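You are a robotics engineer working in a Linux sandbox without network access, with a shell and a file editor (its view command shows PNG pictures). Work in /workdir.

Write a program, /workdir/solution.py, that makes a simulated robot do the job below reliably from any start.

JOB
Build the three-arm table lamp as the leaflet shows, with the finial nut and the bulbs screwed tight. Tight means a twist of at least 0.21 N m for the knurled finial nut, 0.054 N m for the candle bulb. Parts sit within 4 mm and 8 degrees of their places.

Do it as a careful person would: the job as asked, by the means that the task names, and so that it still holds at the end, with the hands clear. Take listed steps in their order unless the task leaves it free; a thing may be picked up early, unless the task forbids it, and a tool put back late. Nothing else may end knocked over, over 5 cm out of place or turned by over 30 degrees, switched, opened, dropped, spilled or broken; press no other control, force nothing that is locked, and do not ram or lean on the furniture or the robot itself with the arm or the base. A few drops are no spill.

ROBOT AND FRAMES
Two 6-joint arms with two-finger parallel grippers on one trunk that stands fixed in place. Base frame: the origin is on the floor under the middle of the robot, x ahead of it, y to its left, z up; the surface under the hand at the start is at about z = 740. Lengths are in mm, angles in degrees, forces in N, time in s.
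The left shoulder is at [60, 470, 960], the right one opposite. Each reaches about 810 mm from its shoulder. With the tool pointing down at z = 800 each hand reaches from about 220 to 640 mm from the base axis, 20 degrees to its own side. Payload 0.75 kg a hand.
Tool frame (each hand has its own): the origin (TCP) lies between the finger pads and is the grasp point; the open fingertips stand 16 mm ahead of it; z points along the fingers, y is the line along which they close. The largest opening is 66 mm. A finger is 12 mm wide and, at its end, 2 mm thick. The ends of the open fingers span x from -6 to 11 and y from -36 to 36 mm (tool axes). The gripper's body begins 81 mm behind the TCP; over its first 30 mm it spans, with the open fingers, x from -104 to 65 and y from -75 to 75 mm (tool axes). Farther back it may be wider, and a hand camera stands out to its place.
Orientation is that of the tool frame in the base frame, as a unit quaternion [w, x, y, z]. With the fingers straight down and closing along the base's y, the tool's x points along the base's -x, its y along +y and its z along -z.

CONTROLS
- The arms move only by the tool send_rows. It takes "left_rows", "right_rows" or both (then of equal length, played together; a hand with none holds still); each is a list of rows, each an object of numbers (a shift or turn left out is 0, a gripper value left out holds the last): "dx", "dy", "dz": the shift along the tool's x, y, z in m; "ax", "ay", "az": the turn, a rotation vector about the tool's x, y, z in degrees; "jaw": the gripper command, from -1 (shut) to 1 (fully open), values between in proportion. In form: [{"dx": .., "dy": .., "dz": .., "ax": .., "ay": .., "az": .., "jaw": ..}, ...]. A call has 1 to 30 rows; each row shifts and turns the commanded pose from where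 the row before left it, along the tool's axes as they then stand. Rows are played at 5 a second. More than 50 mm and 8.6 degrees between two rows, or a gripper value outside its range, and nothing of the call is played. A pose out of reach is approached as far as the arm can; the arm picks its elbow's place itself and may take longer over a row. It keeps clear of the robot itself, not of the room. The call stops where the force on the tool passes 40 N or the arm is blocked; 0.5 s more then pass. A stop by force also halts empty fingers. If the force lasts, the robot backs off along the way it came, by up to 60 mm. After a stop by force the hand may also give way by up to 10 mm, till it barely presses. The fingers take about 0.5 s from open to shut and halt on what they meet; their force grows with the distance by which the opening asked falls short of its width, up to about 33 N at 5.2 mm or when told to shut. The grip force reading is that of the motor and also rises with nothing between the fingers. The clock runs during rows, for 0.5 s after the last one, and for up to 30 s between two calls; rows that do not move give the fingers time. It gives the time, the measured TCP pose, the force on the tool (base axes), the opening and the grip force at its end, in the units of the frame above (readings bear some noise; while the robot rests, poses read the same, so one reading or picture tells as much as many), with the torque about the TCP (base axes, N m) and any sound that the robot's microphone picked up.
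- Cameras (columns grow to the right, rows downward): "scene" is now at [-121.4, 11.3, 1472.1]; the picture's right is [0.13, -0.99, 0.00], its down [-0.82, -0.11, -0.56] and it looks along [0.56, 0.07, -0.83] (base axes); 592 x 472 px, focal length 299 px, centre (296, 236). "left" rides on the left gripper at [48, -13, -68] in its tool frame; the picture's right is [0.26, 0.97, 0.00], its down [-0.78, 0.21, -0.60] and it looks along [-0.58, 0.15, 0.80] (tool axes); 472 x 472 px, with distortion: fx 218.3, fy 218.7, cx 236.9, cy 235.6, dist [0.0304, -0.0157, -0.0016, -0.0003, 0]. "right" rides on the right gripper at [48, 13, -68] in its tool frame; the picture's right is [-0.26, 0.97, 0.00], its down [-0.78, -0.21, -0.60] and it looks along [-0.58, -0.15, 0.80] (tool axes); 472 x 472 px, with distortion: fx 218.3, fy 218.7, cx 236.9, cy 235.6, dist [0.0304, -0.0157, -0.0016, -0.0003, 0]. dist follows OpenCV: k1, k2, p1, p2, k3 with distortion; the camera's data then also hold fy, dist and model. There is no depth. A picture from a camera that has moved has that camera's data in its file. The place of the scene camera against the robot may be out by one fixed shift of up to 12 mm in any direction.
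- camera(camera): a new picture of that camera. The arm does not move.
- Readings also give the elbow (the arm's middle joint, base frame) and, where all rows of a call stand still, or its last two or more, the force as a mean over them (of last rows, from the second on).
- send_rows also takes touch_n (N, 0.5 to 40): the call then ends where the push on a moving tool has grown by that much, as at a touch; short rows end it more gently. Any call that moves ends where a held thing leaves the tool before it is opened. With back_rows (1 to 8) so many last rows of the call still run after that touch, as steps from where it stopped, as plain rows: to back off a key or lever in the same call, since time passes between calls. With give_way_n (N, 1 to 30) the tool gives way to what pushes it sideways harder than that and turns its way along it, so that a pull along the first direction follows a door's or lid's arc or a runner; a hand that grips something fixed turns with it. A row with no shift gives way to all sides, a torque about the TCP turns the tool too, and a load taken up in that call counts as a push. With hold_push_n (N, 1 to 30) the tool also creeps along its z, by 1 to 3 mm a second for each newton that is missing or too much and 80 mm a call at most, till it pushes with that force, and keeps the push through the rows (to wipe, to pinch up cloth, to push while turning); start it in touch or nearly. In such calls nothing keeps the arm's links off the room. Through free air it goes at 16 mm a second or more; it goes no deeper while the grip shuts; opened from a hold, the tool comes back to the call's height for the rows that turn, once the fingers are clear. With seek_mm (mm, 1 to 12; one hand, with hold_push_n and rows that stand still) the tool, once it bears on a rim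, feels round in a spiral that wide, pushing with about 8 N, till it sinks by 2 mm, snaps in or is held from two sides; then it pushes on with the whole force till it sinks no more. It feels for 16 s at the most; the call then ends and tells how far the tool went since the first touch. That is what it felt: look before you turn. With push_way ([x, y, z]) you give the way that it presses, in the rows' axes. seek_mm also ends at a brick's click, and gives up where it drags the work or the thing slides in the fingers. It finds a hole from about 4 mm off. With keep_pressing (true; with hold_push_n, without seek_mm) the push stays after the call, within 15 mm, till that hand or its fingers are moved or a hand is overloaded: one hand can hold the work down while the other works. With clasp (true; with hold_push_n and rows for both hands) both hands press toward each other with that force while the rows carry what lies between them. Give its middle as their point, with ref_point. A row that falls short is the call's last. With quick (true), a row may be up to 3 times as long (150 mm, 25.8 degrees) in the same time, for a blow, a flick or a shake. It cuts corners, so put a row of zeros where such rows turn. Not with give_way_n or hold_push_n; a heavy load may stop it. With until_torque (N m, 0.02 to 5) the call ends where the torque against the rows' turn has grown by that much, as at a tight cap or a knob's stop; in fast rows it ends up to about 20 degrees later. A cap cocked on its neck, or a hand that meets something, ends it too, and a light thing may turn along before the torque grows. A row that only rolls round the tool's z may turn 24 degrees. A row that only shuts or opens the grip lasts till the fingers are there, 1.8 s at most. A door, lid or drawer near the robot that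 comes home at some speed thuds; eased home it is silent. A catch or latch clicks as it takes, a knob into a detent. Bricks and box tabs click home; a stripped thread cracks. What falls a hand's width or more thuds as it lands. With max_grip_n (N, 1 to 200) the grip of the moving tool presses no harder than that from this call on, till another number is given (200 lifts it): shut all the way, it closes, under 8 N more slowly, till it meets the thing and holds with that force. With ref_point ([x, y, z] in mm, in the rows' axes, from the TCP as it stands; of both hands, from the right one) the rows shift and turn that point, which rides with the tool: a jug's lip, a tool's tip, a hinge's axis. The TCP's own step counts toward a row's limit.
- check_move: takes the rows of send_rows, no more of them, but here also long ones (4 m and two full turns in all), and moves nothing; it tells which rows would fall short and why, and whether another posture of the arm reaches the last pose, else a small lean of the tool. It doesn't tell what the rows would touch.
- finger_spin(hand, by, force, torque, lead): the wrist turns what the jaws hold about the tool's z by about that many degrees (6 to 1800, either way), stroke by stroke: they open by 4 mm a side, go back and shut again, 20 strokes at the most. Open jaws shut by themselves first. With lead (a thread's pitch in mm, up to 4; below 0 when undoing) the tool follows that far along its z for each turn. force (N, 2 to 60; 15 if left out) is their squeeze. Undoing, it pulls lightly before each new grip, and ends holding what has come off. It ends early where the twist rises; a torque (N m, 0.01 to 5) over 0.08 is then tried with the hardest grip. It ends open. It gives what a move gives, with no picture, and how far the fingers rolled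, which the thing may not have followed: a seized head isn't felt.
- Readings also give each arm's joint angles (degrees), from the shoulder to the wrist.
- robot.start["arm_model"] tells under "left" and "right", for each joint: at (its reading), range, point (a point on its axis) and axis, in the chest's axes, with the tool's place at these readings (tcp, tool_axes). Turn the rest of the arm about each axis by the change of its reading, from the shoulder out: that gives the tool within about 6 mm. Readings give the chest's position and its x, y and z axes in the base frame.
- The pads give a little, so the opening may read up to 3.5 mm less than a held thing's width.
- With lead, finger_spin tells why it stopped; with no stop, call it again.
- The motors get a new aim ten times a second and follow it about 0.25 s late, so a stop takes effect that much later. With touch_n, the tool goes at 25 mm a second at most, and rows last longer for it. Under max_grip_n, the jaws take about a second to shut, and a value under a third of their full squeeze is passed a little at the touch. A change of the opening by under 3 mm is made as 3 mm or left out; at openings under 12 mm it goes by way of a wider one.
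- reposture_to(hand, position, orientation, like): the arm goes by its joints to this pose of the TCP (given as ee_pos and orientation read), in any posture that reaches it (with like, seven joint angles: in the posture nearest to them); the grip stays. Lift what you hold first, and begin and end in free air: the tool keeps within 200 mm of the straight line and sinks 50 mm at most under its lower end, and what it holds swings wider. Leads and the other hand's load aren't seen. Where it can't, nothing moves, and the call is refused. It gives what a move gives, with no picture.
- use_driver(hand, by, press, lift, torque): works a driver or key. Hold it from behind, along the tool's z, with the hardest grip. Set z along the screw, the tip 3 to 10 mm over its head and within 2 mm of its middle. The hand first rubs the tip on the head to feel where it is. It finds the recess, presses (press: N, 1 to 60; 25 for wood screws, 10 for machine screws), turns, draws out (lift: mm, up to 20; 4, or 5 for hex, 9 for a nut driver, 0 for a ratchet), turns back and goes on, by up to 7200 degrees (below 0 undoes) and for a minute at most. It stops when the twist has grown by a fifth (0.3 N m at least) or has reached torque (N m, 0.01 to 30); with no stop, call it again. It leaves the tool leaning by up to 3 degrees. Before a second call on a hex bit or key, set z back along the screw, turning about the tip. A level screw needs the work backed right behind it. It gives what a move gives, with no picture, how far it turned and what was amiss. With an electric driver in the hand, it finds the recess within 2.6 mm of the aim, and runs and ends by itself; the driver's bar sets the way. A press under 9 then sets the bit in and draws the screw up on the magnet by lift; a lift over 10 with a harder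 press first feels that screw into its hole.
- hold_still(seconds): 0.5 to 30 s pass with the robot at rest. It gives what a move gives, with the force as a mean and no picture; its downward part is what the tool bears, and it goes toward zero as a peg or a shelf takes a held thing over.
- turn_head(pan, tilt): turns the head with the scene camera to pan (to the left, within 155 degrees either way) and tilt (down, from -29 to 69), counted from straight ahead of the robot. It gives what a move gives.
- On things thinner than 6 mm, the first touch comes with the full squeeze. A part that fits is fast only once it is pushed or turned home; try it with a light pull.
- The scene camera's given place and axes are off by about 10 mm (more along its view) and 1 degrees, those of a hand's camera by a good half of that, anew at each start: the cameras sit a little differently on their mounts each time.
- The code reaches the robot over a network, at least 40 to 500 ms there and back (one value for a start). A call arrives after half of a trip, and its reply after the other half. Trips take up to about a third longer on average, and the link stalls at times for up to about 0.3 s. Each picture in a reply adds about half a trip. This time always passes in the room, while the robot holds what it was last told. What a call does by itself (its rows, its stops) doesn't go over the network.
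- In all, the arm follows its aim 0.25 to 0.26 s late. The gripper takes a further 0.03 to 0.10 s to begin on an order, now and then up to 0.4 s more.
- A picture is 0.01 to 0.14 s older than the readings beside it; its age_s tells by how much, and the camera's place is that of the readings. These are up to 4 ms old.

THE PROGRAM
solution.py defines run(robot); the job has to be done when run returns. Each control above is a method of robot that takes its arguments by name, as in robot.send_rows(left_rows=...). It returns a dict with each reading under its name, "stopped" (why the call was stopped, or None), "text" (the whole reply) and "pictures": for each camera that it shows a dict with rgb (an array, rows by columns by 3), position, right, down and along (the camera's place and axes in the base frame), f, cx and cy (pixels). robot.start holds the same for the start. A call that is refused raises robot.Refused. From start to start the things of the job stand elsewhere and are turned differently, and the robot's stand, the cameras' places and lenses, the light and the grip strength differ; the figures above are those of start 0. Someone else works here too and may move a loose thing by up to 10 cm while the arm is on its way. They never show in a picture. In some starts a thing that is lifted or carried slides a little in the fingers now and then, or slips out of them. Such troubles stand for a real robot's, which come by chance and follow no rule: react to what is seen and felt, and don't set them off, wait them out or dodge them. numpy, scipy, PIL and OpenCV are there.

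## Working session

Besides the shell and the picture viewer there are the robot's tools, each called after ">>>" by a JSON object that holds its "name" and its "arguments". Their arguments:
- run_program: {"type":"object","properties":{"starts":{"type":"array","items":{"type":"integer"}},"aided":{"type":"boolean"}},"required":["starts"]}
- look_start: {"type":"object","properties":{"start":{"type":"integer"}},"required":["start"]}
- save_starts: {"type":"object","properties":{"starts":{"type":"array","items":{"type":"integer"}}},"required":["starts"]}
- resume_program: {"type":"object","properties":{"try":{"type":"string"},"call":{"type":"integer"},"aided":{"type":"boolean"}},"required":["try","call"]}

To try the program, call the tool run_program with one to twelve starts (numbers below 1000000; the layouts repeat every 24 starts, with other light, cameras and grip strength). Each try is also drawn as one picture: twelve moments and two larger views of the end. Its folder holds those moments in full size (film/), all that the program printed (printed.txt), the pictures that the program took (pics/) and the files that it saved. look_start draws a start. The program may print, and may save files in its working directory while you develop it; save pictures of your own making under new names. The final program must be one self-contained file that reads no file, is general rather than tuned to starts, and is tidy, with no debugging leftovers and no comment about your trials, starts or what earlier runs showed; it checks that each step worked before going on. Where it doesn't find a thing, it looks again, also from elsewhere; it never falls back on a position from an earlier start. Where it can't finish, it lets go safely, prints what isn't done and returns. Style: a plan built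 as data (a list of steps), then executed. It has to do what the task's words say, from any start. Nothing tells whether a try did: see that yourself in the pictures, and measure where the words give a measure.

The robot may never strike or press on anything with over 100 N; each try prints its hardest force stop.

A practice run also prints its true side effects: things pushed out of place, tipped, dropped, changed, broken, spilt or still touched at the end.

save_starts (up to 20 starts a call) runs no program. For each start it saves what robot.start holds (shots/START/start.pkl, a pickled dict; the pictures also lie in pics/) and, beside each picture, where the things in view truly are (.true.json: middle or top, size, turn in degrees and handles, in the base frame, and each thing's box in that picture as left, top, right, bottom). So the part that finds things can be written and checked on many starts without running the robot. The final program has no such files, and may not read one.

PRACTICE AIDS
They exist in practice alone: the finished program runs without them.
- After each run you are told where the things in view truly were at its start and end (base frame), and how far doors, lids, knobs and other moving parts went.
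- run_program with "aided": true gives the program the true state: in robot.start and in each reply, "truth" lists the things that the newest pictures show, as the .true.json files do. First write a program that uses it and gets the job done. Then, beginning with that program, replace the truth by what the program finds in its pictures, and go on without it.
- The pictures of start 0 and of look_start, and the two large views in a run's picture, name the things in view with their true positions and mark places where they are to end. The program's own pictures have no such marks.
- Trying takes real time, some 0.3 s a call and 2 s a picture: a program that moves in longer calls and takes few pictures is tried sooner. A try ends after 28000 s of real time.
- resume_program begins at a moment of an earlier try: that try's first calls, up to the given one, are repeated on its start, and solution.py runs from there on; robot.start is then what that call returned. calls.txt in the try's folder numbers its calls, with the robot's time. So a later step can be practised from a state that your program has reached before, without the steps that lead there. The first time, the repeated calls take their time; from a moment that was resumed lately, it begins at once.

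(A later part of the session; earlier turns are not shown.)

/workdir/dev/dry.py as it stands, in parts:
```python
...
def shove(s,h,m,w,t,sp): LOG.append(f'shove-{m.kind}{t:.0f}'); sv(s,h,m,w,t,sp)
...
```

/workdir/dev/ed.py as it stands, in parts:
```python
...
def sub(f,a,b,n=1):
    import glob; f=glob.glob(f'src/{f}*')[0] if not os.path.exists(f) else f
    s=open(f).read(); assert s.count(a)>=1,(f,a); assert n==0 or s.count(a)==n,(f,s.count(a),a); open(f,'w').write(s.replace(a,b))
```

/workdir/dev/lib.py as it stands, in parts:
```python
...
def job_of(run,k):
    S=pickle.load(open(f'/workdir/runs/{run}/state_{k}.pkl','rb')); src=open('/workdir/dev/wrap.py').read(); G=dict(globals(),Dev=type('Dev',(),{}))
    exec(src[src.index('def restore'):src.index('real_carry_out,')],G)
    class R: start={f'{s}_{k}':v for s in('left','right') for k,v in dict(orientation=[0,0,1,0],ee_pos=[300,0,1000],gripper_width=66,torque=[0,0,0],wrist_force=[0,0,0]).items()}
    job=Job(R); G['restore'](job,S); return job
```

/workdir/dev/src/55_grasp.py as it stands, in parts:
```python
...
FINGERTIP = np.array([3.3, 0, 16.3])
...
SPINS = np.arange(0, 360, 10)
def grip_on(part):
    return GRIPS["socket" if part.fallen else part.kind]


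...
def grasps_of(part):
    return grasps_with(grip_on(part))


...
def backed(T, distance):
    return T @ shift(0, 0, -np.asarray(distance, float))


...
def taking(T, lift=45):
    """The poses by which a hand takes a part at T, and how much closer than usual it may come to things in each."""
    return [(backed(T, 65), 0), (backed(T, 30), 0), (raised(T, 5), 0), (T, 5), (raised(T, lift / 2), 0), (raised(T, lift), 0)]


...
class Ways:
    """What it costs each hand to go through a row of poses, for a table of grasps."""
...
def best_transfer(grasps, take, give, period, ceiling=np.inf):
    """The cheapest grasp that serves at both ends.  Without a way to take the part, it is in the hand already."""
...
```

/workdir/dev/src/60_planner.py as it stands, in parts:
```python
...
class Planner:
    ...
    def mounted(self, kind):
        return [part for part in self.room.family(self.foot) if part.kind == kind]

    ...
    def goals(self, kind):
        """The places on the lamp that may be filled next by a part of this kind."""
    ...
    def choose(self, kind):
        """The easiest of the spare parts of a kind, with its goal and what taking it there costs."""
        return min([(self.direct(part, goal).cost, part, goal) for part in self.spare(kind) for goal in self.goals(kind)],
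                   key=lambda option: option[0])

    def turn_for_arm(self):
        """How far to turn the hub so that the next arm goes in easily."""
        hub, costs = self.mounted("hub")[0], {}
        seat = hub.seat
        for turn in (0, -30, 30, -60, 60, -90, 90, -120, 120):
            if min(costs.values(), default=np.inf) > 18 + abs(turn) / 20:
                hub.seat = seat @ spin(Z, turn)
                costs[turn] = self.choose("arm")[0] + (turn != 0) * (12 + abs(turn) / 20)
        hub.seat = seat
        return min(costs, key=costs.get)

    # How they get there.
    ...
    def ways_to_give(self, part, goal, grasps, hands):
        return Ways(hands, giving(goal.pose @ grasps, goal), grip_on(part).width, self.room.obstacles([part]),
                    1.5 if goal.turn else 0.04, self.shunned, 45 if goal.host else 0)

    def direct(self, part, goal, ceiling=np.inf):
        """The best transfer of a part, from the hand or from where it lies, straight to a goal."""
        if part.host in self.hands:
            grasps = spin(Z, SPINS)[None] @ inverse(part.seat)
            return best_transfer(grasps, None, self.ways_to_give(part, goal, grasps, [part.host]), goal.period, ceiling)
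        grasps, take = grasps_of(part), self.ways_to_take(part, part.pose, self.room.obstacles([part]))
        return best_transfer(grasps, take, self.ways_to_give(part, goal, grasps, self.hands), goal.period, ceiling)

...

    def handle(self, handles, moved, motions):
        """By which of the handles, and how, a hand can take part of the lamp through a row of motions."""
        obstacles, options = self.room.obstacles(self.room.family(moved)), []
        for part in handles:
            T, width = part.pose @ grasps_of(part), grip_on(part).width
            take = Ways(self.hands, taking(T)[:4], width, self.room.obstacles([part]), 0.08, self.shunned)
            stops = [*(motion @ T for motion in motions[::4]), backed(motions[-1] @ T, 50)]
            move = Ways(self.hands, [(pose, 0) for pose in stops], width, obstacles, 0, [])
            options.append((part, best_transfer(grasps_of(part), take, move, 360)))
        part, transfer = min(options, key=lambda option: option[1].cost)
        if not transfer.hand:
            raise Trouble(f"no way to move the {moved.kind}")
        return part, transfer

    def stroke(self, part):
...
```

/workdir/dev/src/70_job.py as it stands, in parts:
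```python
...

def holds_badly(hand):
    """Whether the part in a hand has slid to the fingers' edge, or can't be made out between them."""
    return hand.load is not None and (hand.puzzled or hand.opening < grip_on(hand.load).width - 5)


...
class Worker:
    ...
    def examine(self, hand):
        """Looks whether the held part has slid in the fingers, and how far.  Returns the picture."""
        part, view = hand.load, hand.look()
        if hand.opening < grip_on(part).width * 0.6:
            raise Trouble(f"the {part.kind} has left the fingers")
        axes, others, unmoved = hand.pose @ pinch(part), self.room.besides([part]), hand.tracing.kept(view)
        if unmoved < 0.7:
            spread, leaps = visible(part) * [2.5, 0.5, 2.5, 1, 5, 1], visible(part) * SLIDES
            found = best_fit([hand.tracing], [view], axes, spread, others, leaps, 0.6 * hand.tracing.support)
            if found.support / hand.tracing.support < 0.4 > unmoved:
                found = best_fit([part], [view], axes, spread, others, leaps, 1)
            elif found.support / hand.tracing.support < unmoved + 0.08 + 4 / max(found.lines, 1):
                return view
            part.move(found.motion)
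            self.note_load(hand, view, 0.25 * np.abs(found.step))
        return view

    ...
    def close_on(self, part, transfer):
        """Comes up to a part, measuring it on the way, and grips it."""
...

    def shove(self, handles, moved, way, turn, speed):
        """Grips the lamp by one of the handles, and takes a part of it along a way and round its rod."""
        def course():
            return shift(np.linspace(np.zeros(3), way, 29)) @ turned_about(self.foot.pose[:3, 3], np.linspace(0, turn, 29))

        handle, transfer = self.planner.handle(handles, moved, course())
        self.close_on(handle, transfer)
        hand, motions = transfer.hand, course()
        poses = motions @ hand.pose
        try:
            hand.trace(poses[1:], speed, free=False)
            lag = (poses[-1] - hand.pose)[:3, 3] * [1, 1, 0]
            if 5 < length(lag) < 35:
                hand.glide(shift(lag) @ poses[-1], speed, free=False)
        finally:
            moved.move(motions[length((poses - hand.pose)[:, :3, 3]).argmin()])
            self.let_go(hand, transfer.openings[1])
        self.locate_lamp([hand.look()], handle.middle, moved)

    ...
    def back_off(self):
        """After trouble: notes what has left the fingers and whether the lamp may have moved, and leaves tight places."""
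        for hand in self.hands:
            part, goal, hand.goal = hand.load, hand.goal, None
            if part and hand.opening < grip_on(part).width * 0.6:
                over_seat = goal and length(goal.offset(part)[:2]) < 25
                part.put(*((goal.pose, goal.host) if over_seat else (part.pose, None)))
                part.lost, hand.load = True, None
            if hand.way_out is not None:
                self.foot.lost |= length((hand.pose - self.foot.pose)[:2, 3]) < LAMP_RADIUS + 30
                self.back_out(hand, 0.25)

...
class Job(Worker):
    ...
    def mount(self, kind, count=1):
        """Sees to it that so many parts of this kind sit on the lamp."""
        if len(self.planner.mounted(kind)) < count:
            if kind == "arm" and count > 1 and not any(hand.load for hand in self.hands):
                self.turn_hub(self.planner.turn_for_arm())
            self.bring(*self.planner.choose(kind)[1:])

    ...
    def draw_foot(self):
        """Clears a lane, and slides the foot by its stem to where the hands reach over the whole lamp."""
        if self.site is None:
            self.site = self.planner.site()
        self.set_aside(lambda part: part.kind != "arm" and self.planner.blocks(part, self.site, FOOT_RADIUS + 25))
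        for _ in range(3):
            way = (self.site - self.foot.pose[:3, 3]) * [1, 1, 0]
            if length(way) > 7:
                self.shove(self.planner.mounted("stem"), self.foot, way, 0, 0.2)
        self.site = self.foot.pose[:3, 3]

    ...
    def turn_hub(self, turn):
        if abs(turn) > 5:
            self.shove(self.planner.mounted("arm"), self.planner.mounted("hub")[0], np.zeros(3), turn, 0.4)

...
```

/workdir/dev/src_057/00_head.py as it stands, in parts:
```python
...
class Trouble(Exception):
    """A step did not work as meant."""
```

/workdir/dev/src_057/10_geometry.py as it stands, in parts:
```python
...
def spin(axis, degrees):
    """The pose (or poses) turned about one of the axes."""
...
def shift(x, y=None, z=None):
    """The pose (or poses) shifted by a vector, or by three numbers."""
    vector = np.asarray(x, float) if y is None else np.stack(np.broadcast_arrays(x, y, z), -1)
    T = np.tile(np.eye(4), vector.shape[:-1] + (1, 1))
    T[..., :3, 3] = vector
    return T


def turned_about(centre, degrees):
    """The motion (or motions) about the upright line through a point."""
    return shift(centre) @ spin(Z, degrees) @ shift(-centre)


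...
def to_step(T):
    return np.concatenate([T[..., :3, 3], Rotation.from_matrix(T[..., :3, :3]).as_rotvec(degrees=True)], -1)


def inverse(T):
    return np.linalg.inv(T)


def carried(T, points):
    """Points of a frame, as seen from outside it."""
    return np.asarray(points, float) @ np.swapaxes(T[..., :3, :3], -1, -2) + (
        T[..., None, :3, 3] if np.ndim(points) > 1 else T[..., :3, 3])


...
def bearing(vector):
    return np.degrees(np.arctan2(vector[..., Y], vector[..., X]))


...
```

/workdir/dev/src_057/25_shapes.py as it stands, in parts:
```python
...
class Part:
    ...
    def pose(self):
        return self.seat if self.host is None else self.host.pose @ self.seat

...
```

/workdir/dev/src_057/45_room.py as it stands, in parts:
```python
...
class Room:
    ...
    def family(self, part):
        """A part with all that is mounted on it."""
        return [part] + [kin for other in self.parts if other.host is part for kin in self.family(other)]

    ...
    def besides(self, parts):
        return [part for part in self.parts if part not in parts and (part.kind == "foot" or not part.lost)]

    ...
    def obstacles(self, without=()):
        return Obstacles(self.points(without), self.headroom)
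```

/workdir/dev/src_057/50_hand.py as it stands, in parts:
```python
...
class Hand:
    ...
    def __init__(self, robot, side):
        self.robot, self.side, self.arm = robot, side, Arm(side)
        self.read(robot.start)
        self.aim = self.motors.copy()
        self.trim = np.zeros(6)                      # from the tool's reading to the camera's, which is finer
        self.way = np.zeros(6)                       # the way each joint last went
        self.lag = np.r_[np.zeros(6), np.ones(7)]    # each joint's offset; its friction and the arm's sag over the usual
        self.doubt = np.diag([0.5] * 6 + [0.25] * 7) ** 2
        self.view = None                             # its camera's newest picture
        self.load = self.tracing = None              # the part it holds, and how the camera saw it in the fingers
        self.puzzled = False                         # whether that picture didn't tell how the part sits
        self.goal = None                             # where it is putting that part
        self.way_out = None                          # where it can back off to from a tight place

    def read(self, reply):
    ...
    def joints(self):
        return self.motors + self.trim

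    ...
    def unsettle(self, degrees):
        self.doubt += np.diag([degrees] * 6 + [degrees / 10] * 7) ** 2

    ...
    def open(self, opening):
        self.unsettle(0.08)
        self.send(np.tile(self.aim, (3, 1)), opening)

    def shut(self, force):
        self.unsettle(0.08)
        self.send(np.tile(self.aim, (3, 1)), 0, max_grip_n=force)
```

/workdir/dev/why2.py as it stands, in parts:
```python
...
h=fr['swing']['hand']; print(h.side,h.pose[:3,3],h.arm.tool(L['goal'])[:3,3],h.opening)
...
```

View /workdir/runs/060_start58/film.png

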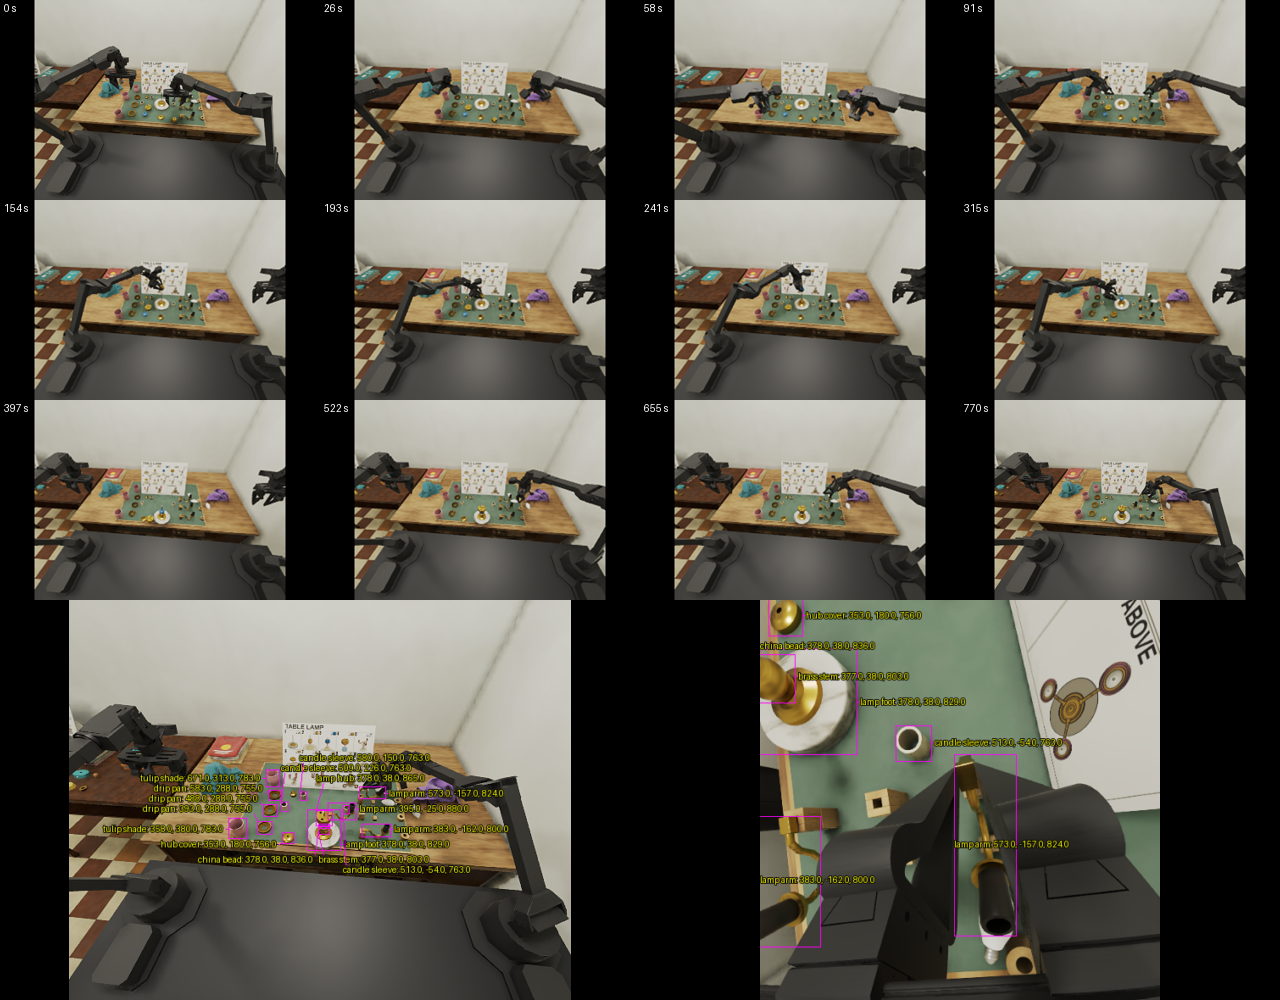

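```bash
cd /workdir/dev; export OPENBLAS_NUM_THREADS=1; cat > t31.py <<'E'
from lib import *
job=job_of('060_start58',98); P=job.planner; h=job.hands[1]; part=h.load
g=inverse(part.seat); print('tool in part', to_step(g), 'tips', carried(g,FINGERTIP), 'lean', np.degrees(np.arctan2(-g[0,2],-g[2,2])))
print('part', part.pose[:3,3], part.pose[:3,0])
hub=P.mounted('hub')[0]; seat=hub.seat
for turn in range(-120,121,30):
    hub.seat=seat@spin(Z,turn); out=[]
    for goal in P.goals('arm'):
        grasps = spin(Z, SPINS)[None] @ inverse(part.seat)
        W=P.ways_to_give(part,goal,grasps,[h]); J=W.joints[h][0,0]
        gap=W.obstacles.gap(h.arm,J,27.) if not np.isnan(J).any() else None
        out.append((round(bearing(goal.pose[:3,0])),round(W.least[h][0,0],1),gap,P.direct(part,goal).cost))
    print(turn,out)
E
python3 t31.py; sed -n 215,230p src/25_shapes.py; sed -n 1,60p src/45_room.py
```

```text
tool in part [  13.3    -0.36   16.77   -1.89 -163.47   -0.22] tips [ 5.5  -0.19  2.08] lean 16.51646651525412
part [ 573.44 -109.77  841.21] [ 0.03 -0.91 -0.41]
-120 [(-74, np.float64(0.7), array([29.09, 17.16, 17.09,  7.46,  3.15, 21.1 , 29.55]), np.float64(2.101742996826728)), (46, np.float64(inf), None, inf)]
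-90 [(-44, np.float64(inf), None, inf), (76, np.float64(inf), None, inf)]
-60 [(-14, np.float64(inf), None, inf), (106, np.float64(inf), None, inf)]
-30 [(16, np.float64(inf), None, inf), (136, np.float64(inf), None, inf)]
0 [(46, np.float64(inf), None, inf), (166, np.float64(inf), None, inf)]
30 [(76, np.float64(inf), None, inf), (-164, np.float64(0.7), array([29.03, 16.98, 16.93,  7.43,  3.05, 21.16, 28.79]), np.float64(2.1377044608507236))]
60 [(106, np.float64(inf), None, inf), (-134, np.float64(10.8), array([29.03, 17.04, 17.  ,  7.41,  3.09, 21.11, 28.97]), np.float64(12.33809582646601))]
90 [(136, np.float64(inf), None, inf), (-104, np.float64(1.9), array([29.05, 17.14, 17.13,  7.4 ,  3.09, 21.1 , 29.25]), np.float64(3.392684411119325))]
120 [(166, np.float64(inf), None, inf), (-74, np.float64(0.7), array([29.09, 17.16, 17.09,  7.4 ,  3.02, 21.1 , 29.55]), np.float64(2.207716045024212))]
}

# How many of each there are, and the tilts at which they can come to rest.
COUNTS = dict(foot=1, stem=1, bead=1, hub=1, arm=3, cover=1, nut=1, pan=3, sleeve=3, bulb=3, shade=3)
RESTS = dict(foot=[0], stem=[0, 70, 115, 180], bead=[0, 90], hub=[0, 90, 180], arm=[0, 90, -90, 68, -68], cover=[0, 180],
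             nut=[0, 115], pan=[0, 180], sleeve=[0, 90], bulb=[0, 72, 100], shade=[0, 88, 180])
RACK_TOP = 796.0


def resting(kind, tilt):
    """The pose of a part that rests at this tilt, with its middle over the origin.  An arm falls sideways."""
    shape = SHAPES[kind]
    pose = (spin(Y, -4.5) @ spin(X, tilt) if kind == "arm" and tilt else spin(Y, tilt)) @ shift(-shape.middle)
    return shift(0, 0, -carried(pose, shape.skin)[:, Z].min()) @ pose




# ------------------------------------------------------------------ keeping clear of things

def corners_of(low, high):
    return np.array(list(itertools.product(*zip(low, high))), float)


# The hand behind its fingers, as boxes in the tool frame: rail, body, camera and the housing opposite it.
HAND_BOXES = np.array([[(-30, -75, -112), (30, 75, -80)], [(-36, -33, -200), (36, 33, -80)],
                       [(30, -28, -92), (65, 28, -63)], [(-115, -26, -150), (-36, 26, -80)]], float)
HAND_CORNERS = np.vstack([corners_of(*box) for box in HAND_BOXES])
FINGER_CORNERS = np.vstack([corners_of((x0, y0, z), (x1, y1, z)) for z, x0, x1, y0, y1 in FINGER])
FINGER_PLANES = np.unique(ConvexHull(FINGER_CORNERS).equations.round(4), axis=0).astype(np.float32)
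BODY_ALLOWANCE, LINK_RADIUS = 2.0, 45.0


def hand_gap(local, opening):
    """How far points of the tool frame are from the hand, at least."""
    local = local.astype(np.float32)
    mirrored = np.stack([local[..., X], np.abs(local[..., Y]) - opening / 2, local[..., Z]])
    gap = (np.tensordot(FINGER_PLANES[:, :3], mirrored, 1).T + FINGER_PLANES[:, 3]).T.max(0)
    for low, high in HAND_BOXES.astype(np.float32):
        beyond = [np.maximum(low[k] - local[..., k], local[..., k] - high[k]) for k in range(3)]
        gap = np.minimum(gap, np.maximum.reduce(beyond) - BODY_ALLOWANCE)
    return gap


def hand_corners(opening):
    finger = FINGER_CORNERS + [0, opening / 2, 0]
    return np.vstack([finger, finger * [1, -1, 1], HAND_CORNERS + [0, 0, BODY_ALLOWANCE]])


def body_gap(points):
    """How far the points are from the robot's platform and mast."""
    x, y, z = np.moveaxis(points, -1, 0)
    return np.minimum(np.maximum(x - 170, z - 860), np.maximum(x - 80, abs(y) - 260))


class Obstacles:
    """Points that a hand has to keep away from, sorted into cells."""

    CELL, FAR = 14.0, 30.0

    def __init__(self, points, headroom):
        self.headroom, self.tree = headroom, cKDTree(points)
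        cells = np.floor(points / self.CELL).astype(int)
        keys = (cells - cells.min(0)) @ [1, 1000, 1000000]
        order = np.argsort(keys, kind="stable")
        _, first, counts = np.unique(keys[order], return_index=True, return_counts=True)
        self.centres = (cells[order[first]] + 0.5) * self.CELL
        self.members = points[order[first[:, None] + (np.arange(28) / 28 * counts[:, None]).astype(int)]]

    def gap(self, arm, joints, opening, load=None, enough=FAR):
        """The smallest gap at each of these postures, up to what is enough.  The load is points in the tool frame."""
        _, elbow, wrist, tool = (arm.stand(arm.errors) @ link for link in arm.links(joints + arm.errors[:6]))
        corners = carried(tool, hand_corners(opening))
        as_read = carried(arm.forward(joints), hand_corners(opening))       # the robot guards its body by its readings
        gaps = np.minimum(np.minimum(self.headroom(corners), body_gap(as_read) - 5).min(1), enough)
        reach = enough + self.CELL * 0.87
```

```bash
cd /workdir/dev; sed -n 60,150p src/45_room.py; cat ed.py; bash tw.sh 060_start5{6,7,9} 060_start6{0,1,2,3,4,5,6,7} | grep -E "==|nut" | cut -c1-260
```

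```text
        reach = enough + self.CELL * 0.87
        near = np.flatnonzero(((self.centres > corners.min((0, 1)) - reach) & (self.centres < corners.max((0, 1)) + reach)).all(1))
        back = inverse(tool)
        posture, cell = np.nonzero(hand_gap(carried(back, self.centres[near]), opening) < reach)
        if len(cell):
            np.minimum.at(gaps, posture, hand_gap(carried(back[posture], self.members[near[cell]]), opening).min(1))
        forearm = np.linspace(elbow[:, :3, 3], wrist[:, :3, 3], 8, axis=1)
        gaps = np.minimum(gaps, self.tree.query(forearm, distance_upper_bound=enough + LINK_RADIUS)[0].min(1) - LINK_RADIUS)
        if load is not None:
            points = carried(tool, load)
            gaps = np.minimum(gaps, self.headroom(points).min(1))
            gaps = np.minimum(gaps, self.tree.query(points, distance_upper_bound=enough)[0].min(1) - 2)
        return gaps


def effort(joints, others):
    """About how far, in mm, the hand sweeps between two postures."""
    return length((joints - others) * [8, 8, 6, 2.5, 3.5, 1.5])


def stops_between(arm, ends):
    """Postures that a way between two others might go through: above each end, nearer the shoulder, and high up."""
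    poses = arm.tool(ends)
    inward = unit((arm.shoulder - poses[:, :3, 3]) * [1, 1, 0])
    stops = [arm.joints_for(shift(inward * back + UP * lift) @ poses)
             for lift, back in itertools.product((0, 35, 80, 140, 200), (0, 50, 120, 200)) if lift or back]
    for step in np.random.default_rng(0).normal([0, 0, 90, 0, 0, 0], [45, 45, 35, 15, 15, 10], (25, 6)):
        stops.append(arm.joints_for(shift(poses[:, :3, 3]) @ from_step(step) @ shift(-poses[:, :3, 3]) @ poses))
    for turn, stretch in itertools.product(np.linspace(*np.sort(ends[:, 0]) + [-12, 12], 5), (-25, -5, 15)):
        stops.append([[turn, stretch, 85 - stretch, *ends[:, 3:].mean(0)], [turn, stretch, 85 - stretch, 0, 80, 0]])
    stops = np.vstack(stops)
    return stops[~np.isnan(stops).any(1)]


def plan_route(arm, start, goal, gap_at, margin=16.0):
    """The corners of a way between two postures on which `gap_at` stays above the margin, or else a smaller one."""
    nodes, known = np.array([start, goal]), {}
    at_ends = np.maximum(gap_at(nodes), -3)

    def free(i, j):
        if (i, j) not in known:
            span = effort(nodes[i], nodes[j])
            along = np.linspace(0, span, int(span / 18) + 3)[1:-1]
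            needed = np.full(len(along), margin)
            for end, index, distance in ((0, i, along), (1, j, span - along)):
                if index == end:
                    needed = np.minimum(needed, at_ends[end] - 1.5 + 0.08 * distance)
            way = nodes[i] + np.outer(along / max(span, 1e-6), nodes[j] - nodes[i])
            known[i, j] = i == j or all((gap_at(way[k::3]) >= needed[k::3]).all() for k in range(min(3, len(way))))
        return known[i, j]

    if free(0, 1):
        return nodes[1:]
    stops = stops_between(arm, nodes)
    nodes = np.vstack([nodes, stops[gap_at(stops) >= margin + 3]])
    costs = effort(nodes[2:, None], nodes[2:]) + effort(start, nodes[2:])[:, None] + effort(goal, nodes[2:])
    for i, j in np.column_stack(np.unravel_index(np.argsort(costs, None), costs.shape)) + 2:
        if len(known) > 300:
            break
        if known.get((j, 1), True) and free(0, i) and free(j, 1) and free(i, j):
            return nodes[[i, j, 1]]
    if margin > 5:
        return plan_route(arm, start, goal, gap_at, margin / 2)
    raise Trouble("there is no free way for the arm")


class Room:
    """What stands on the table."""

    def __init__(self, mat, parts, fixed):
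        self.mat, self.parts, self.fixed = mat, parts, fixed

    def headroom(self, points):
        """How far the points are from the table, the mat and the robot's body."""
        return np.minimum(points[..., Z] - self.mat.floor(points), body_gap(points))

    def family(self, part):
        """A part with all that is mounted on it."""
        return [part] + [kin for other in self.parts if other.host is part for kin in self.family(other)]

    def of_kind(self, kind):
        return [part for part in self.parts if part.kind == kind]

    def besides(self, parts):
        return [part for part in self.parts if part not in parts and (part.kind == "foot" or not part.lost)]

    def points(self, without=()):
        return np.vstack([self.fixed] + [part.skin for part in self.besides(without)])

    def obstacles(self, without=()):
        return Obstacles(self.points(without), self.headroom)
import os; os.chdir('/workdir/dev')
def sub(f,a,b,n=1):
    import glob; f=glob.glob(f'src/{f}*')[0] if not os.path.exists(f) else f
    s=open(f).read(); assert s.count(a)>=1,(f,a); assert n==0 or s.count(a)==n,(f,s.count(a),a); open(f,'w').write(s.replace(a,b))
== 060_start56
12 nut: [right lean 0 arc 280] |...... |...... |...... |...... |...... |...... |..... 1:14 | 1:24 1:31 1:11 1:23 1:25 | 1:12 1:37
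== 060_start57
12 nut: [left lean 0 arc 280] |...... |..... 1:9 |...... |...... |...... |... 1:9.. |.. 1:9.. 1:25 | 1:36
== 060_start59
12 nut: [right lean 0 arc 280] |...... |...... |...... |...... |...... |...... |..... 1:16 | 1:14 1:20 1:15 1:12 1:24 | 1:20. 1:24 1:16 1:14 | 1:22 1:16 1:15 1:18 1:15 | 1:26 1:17 1:15 1:20 1:12 | 1:24 1:19 1:15 1:20 1:9 | 1:25 1:18. 1:30 1:13 | 1:24 1:19 1:11
== 060_start60
12 nut: [right lean 0 arc 280] |...... |...... |...... |...... |..... 1:10 |...... |..... 1:17 | 1:25 1:28 1:26 1:9 1:36
== 060_start61
12 nut: [right lean 0 arc 280] |...... |...... |...... |...... |...... | 1:9..... |..... 1:19 | 1:24 1:37
== 060_start62
12 nut: [right lean 0 arc 280] |...... |...... |.. 1:10... |...... |...... |...... |..... 1:18 | 1:14 1:24 1:32
== 060_start63
12 nut: [left lean 0 arc 280] |...... |...... |...... |...... |...... |...... |..... 1:18 | 1:25 1:19 1:13 1:32
== 060_start64
12 nut: [right lean 0 arc 280] |...... |...... |...... |...... |...... |...... |..... 1:18 | 1:19 1:28 1:26. 1:24 | 1:20 1:15 1:33
== 060_start65
12 nut: [right lean 0 arc 280] |...... |...... |...... |...... |...... |...... |..... 1:20 |. 1:18 1:18 1:14 1:27 | 1:16. 1:22 1:11 1:21 | 1:20. 1:23 1:16 1:16 | 1:22. 1:16 1:17 1:14 | 1:17 1:13 1:18 1:18 1:13 | 1:25 1:9 1:13 1:19. | 1:22 1:14 1:12 1:20 1:11
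== 060_start66
12 nut: [left lean 0 arc 280] |...... |...... |...... |...... |...... |...... |..... 1:18 | 1:28 1:23 1:19 1:31 1:21 | 1:23 1:35
== 060_start67
12 nut: [right lean 0 arc 280] |...... |...... |...... |...... |...... |...... |. 1:10.. 1:11 1:30 | 1:28 1:34
```

```bash
cd /workdir/dev; cp -r src src_060; sed -n 241,265p src/25_shapes.py; cat > e14.py <<'E'
exec(open('ed.py').read())
sub('45','''        return np.vstack([self.fixed] + [part.skin for part in self.besides(without)])
''','''        """What has to be kept clear of.  A hand takes its load along when it gets out of the other one's way."""
        return np.vstack([self.fixed] + [part.skin for part in self.besides(without) if not hasattr(part.host, "arm")])
''')
sub('60','''        hub, costs = self.mounted("hub")[0], {}
        seat = hub.seat
        for turn in (0, -30, 30, -60, 60, -90, 90, -120, 120):
            if min(costs.values(), default=np.inf) > 18 + abs(turn) / 20:
                hub.seat = seat @ spin(Z, turn)
                costs[turn] = self.choose("arm")[0] + (turn != 0) * (12 + abs(turn) / 20)
        hub.seat = seat
        return min(costs, key=costs.get)
''','''        hub = self.mounted("hub")[0]
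        seat, costs = hub.seat, {0: self.choose("arm")[0]}
        for turn in (-30, 30, -60, 60, -90, 90, -120, 120):
            if min(costs.values()) > 18 + abs(turn) / 20 and self.handle(hub, self.course(np.zeros(3), turn))[1].hand:
                hub.seat = seat @ spin(Z, turn)
                costs[turn] = self.choose("arm")[0] + 12 + abs(turn) / 20
                hub.seat = seat
        return min(costs, key=costs.get)
''')
sub('60','''    def handle(self, handles, moved, motions):
        """By which of the handles, and how, a hand can take part of the lamp through a row of motions."""
        obstacles, options = self.room.obstacles(self.room.family(moved)), []
        for part in handles:
            T, width = part.pose @ grasps_of(part), grip_on(part).width
            take = Ways(self.hands, taking(T)[:4], width, self.room.obstacles([part]), 0.08, self.shunned)
            stops = [*(motion @ T for motion in motions[::4]), backed(motions[-1] @ T, 50)]
            move = Ways(self.hands, [(pose, 0) for pose in stops], width, obstacles, 0, [])
            options.append((part, best_transfer(grasps_of(part), take, move, 360)))
        part, transfer = min(options, key=lambda option: option[1].cost)
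        if not transfer.hand:
            raise Trouble(f"no way to move the {moved.kind}")
        return part, transfer
''','''    def course(self, way, turn):
        """The motions that lead along a way and round the lamp's rod."""
        return shift(np.linspace(np.zeros(3), way, 29)) @ turned_about(self.foot.pose[:3, 3], np.linspace(0, turn, 29))

    def handle(self, moved, motions):
        """By which part, and how, a free hand can take the foot or the hub through a row of motions."""
        obstacles, options = self.room.obstacles(self.room.family(moved)), []
        hands = [hand for hand in self.hands if not hand.load]
        for part in self.mounted("stem" if moved is self.foot else "arm") or [moved]:
            T, width = part.pose @ grasps_of(part), grip_on(part).width
            take = Ways(hands, taking(T)[:4], width, self.room.obstacles([part]), 0.08, self.shunned)
            stops = [*(motion @ T for motion in motions[::4]), backed(motions[-1] @ T, 50)]
            move = Ways(hands, [(pose, 0) for pose in stops], width, obstacles, 0, [])
            options.append((part, best_transfer(grasps_of(part), take, move, 360)))
        return min(options, key=lambda option: option[1].cost)
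''')
sub('70','''    def shove(self, handles, moved, way, turn, speed):
        """Grips the lamp by one of the handles, and takes a part of it along a way and round its rod."""
        def course():
            return shift(np.linspace(np.zeros(3), way, 29)) @ turned_about(self.foot.pose[:3, 3], np.linspace(0, turn, 29))

        handle, transfer = self.planner.handle(handles, moved, course())
        self.close_on(handle, transfer)
        hand, motions = transfer.hand, course()
''','''    def shove(self, moved, way, turn, speed):
        """Grips the lamp, and takes its foot or its hub along a way and round the rod."""
        handle, transfer = self.planner.handle(moved, self.planner.course(way, turn))
        if not transfer.hand:
            raise Trouble(f"no way to move the {moved.kind}")
        self.close_on(handle, transfer)
        hand, motions = transfer.hand, self.planner.course(way, turn)
''')
sub('70','self.shove(self.planner.mounted("stem"), self.foot, way, 0, 0.2)','self.shove(self.foot, way, 0, 0.2)')
sub('70','self.shove(self.planner.mounted("arm"), self.planner.mounted("hub")[0], np.zeros(3), turn, 0.4)','self.shove(self.planner.mounted("hub")[0], np.zeros(3), turn, 0.4)')
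sub('70','if kind == "arm" and count > 1 and not any(hand.load for hand in self.hands):','if kind == "arm" and (count > 1 or any(hand.load for hand in self.hands)):')
# a load that has left the fingers
sub('50','''        self.puzzled = False                         # whether that picture didn't tell how the part sits
''','''        self.puzzled = False                         # whether that picture didn't tell how the part sits
        self.emptied = False                         # whether it was felt to leave the fingers
''')
sub('50','''                self.aim = self.motors.copy()
                raise Trouble(f"the {self.side} hand was stopped''','''                self.aim, self.emptied = self.motors.copy(), "left the tool" in reply["stopped"]
                raise Trouble(f"the {self.side} hand was stopped''')
sub('50','''    def shut(self, force):
        self.unsettle(0.08)
''','''    def shut(self, force):
        self.emptied = False
        self.unsettle(0.08)
''')
sub('70','''def holds_badly(hand):''','''def has_dropped(hand):
    return hand.load is not None and (hand.emptied or hand.opening < grip_on(hand.load).width * 0.6)


def holds_badly(hand):''')
sub('70','''        if hand.opening < grip_on(part).width * 0.6:
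            raise Trouble(f"the {part.kind} has left the fingers")''','''        if has_dropped(hand):
            raise Trouble(f"the {part.kind} has left the fingers")''')
sub('70','''            if part and hand.opening < grip_on(part).width * 0.6:
''','''            if has_dropped(hand):
''')
sub('70','''                part.lost, hand.load = True, None
''','''                part.lost, hand.load = True, None
                hand.open(grip_on(part).width + 6)      # the fingers may have closed on something else
''')
E
python3 e14.py; grep -n "handle\|shove" wrap.py dry.py; cat > t31.py <<'E'
from lib import *
job=job_of('060_start58',98); P=job.planner; h=job.hands[1]; part=h.load
t=time.time(); print(P.turn_for_arm(), time.time()-t)
hub=P.mounted('hub')[0]
for turn in (-30,30,60,90,-120,120):
    p,tr=P.handle(hub,P.course(np.zeros(3),turn)); print(turn,p.kind,tr.cost,tr.hand and tr.hand.side)
E
export OPENBLAS_NUM_THREADS=1; python3 t31.py
```

```text
    @property
    def shape(self):
        return SHAPES[self.kind]

    @property
    def pose(self):
        return self.seat if self.host is None else self.host.pose @ self.seat

    @property
    def middle(self):
        return carried(self.pose, self.shape.middle)

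    @property
    def skin(self):
        return carried(self.pose, self.shape.skin)

    @property
    def seat_skin(self):
        return carried(self.seat, self.shape.skin[::7])

    def pose_in(self, view):
        """Where it was when a picture was taken; it rides with the camera of the hand that holds it."""
        return view.tool @ self.seat if getattr(self.host, "arm", None) is view.arm else self.pose

dry.py:34:sv=Worker.shove
dry.py:35:def shove(s,h,m,w,t,sp): LOG.append(f'shove-{m.kind}{t:.0f}'); sv(s,h,m,w,t,sp)
dry.py:36:Worker.shove=shove
30 0.307039737701416
-30 arm 4.400058818656394 left
30 arm 4.400058818656394 left
60 arm 4.400058818656394 left
90 arm 4.400058818656394 left
-120 arm 4.400058818656394 left
120 arm 4.400058818656394 left
```

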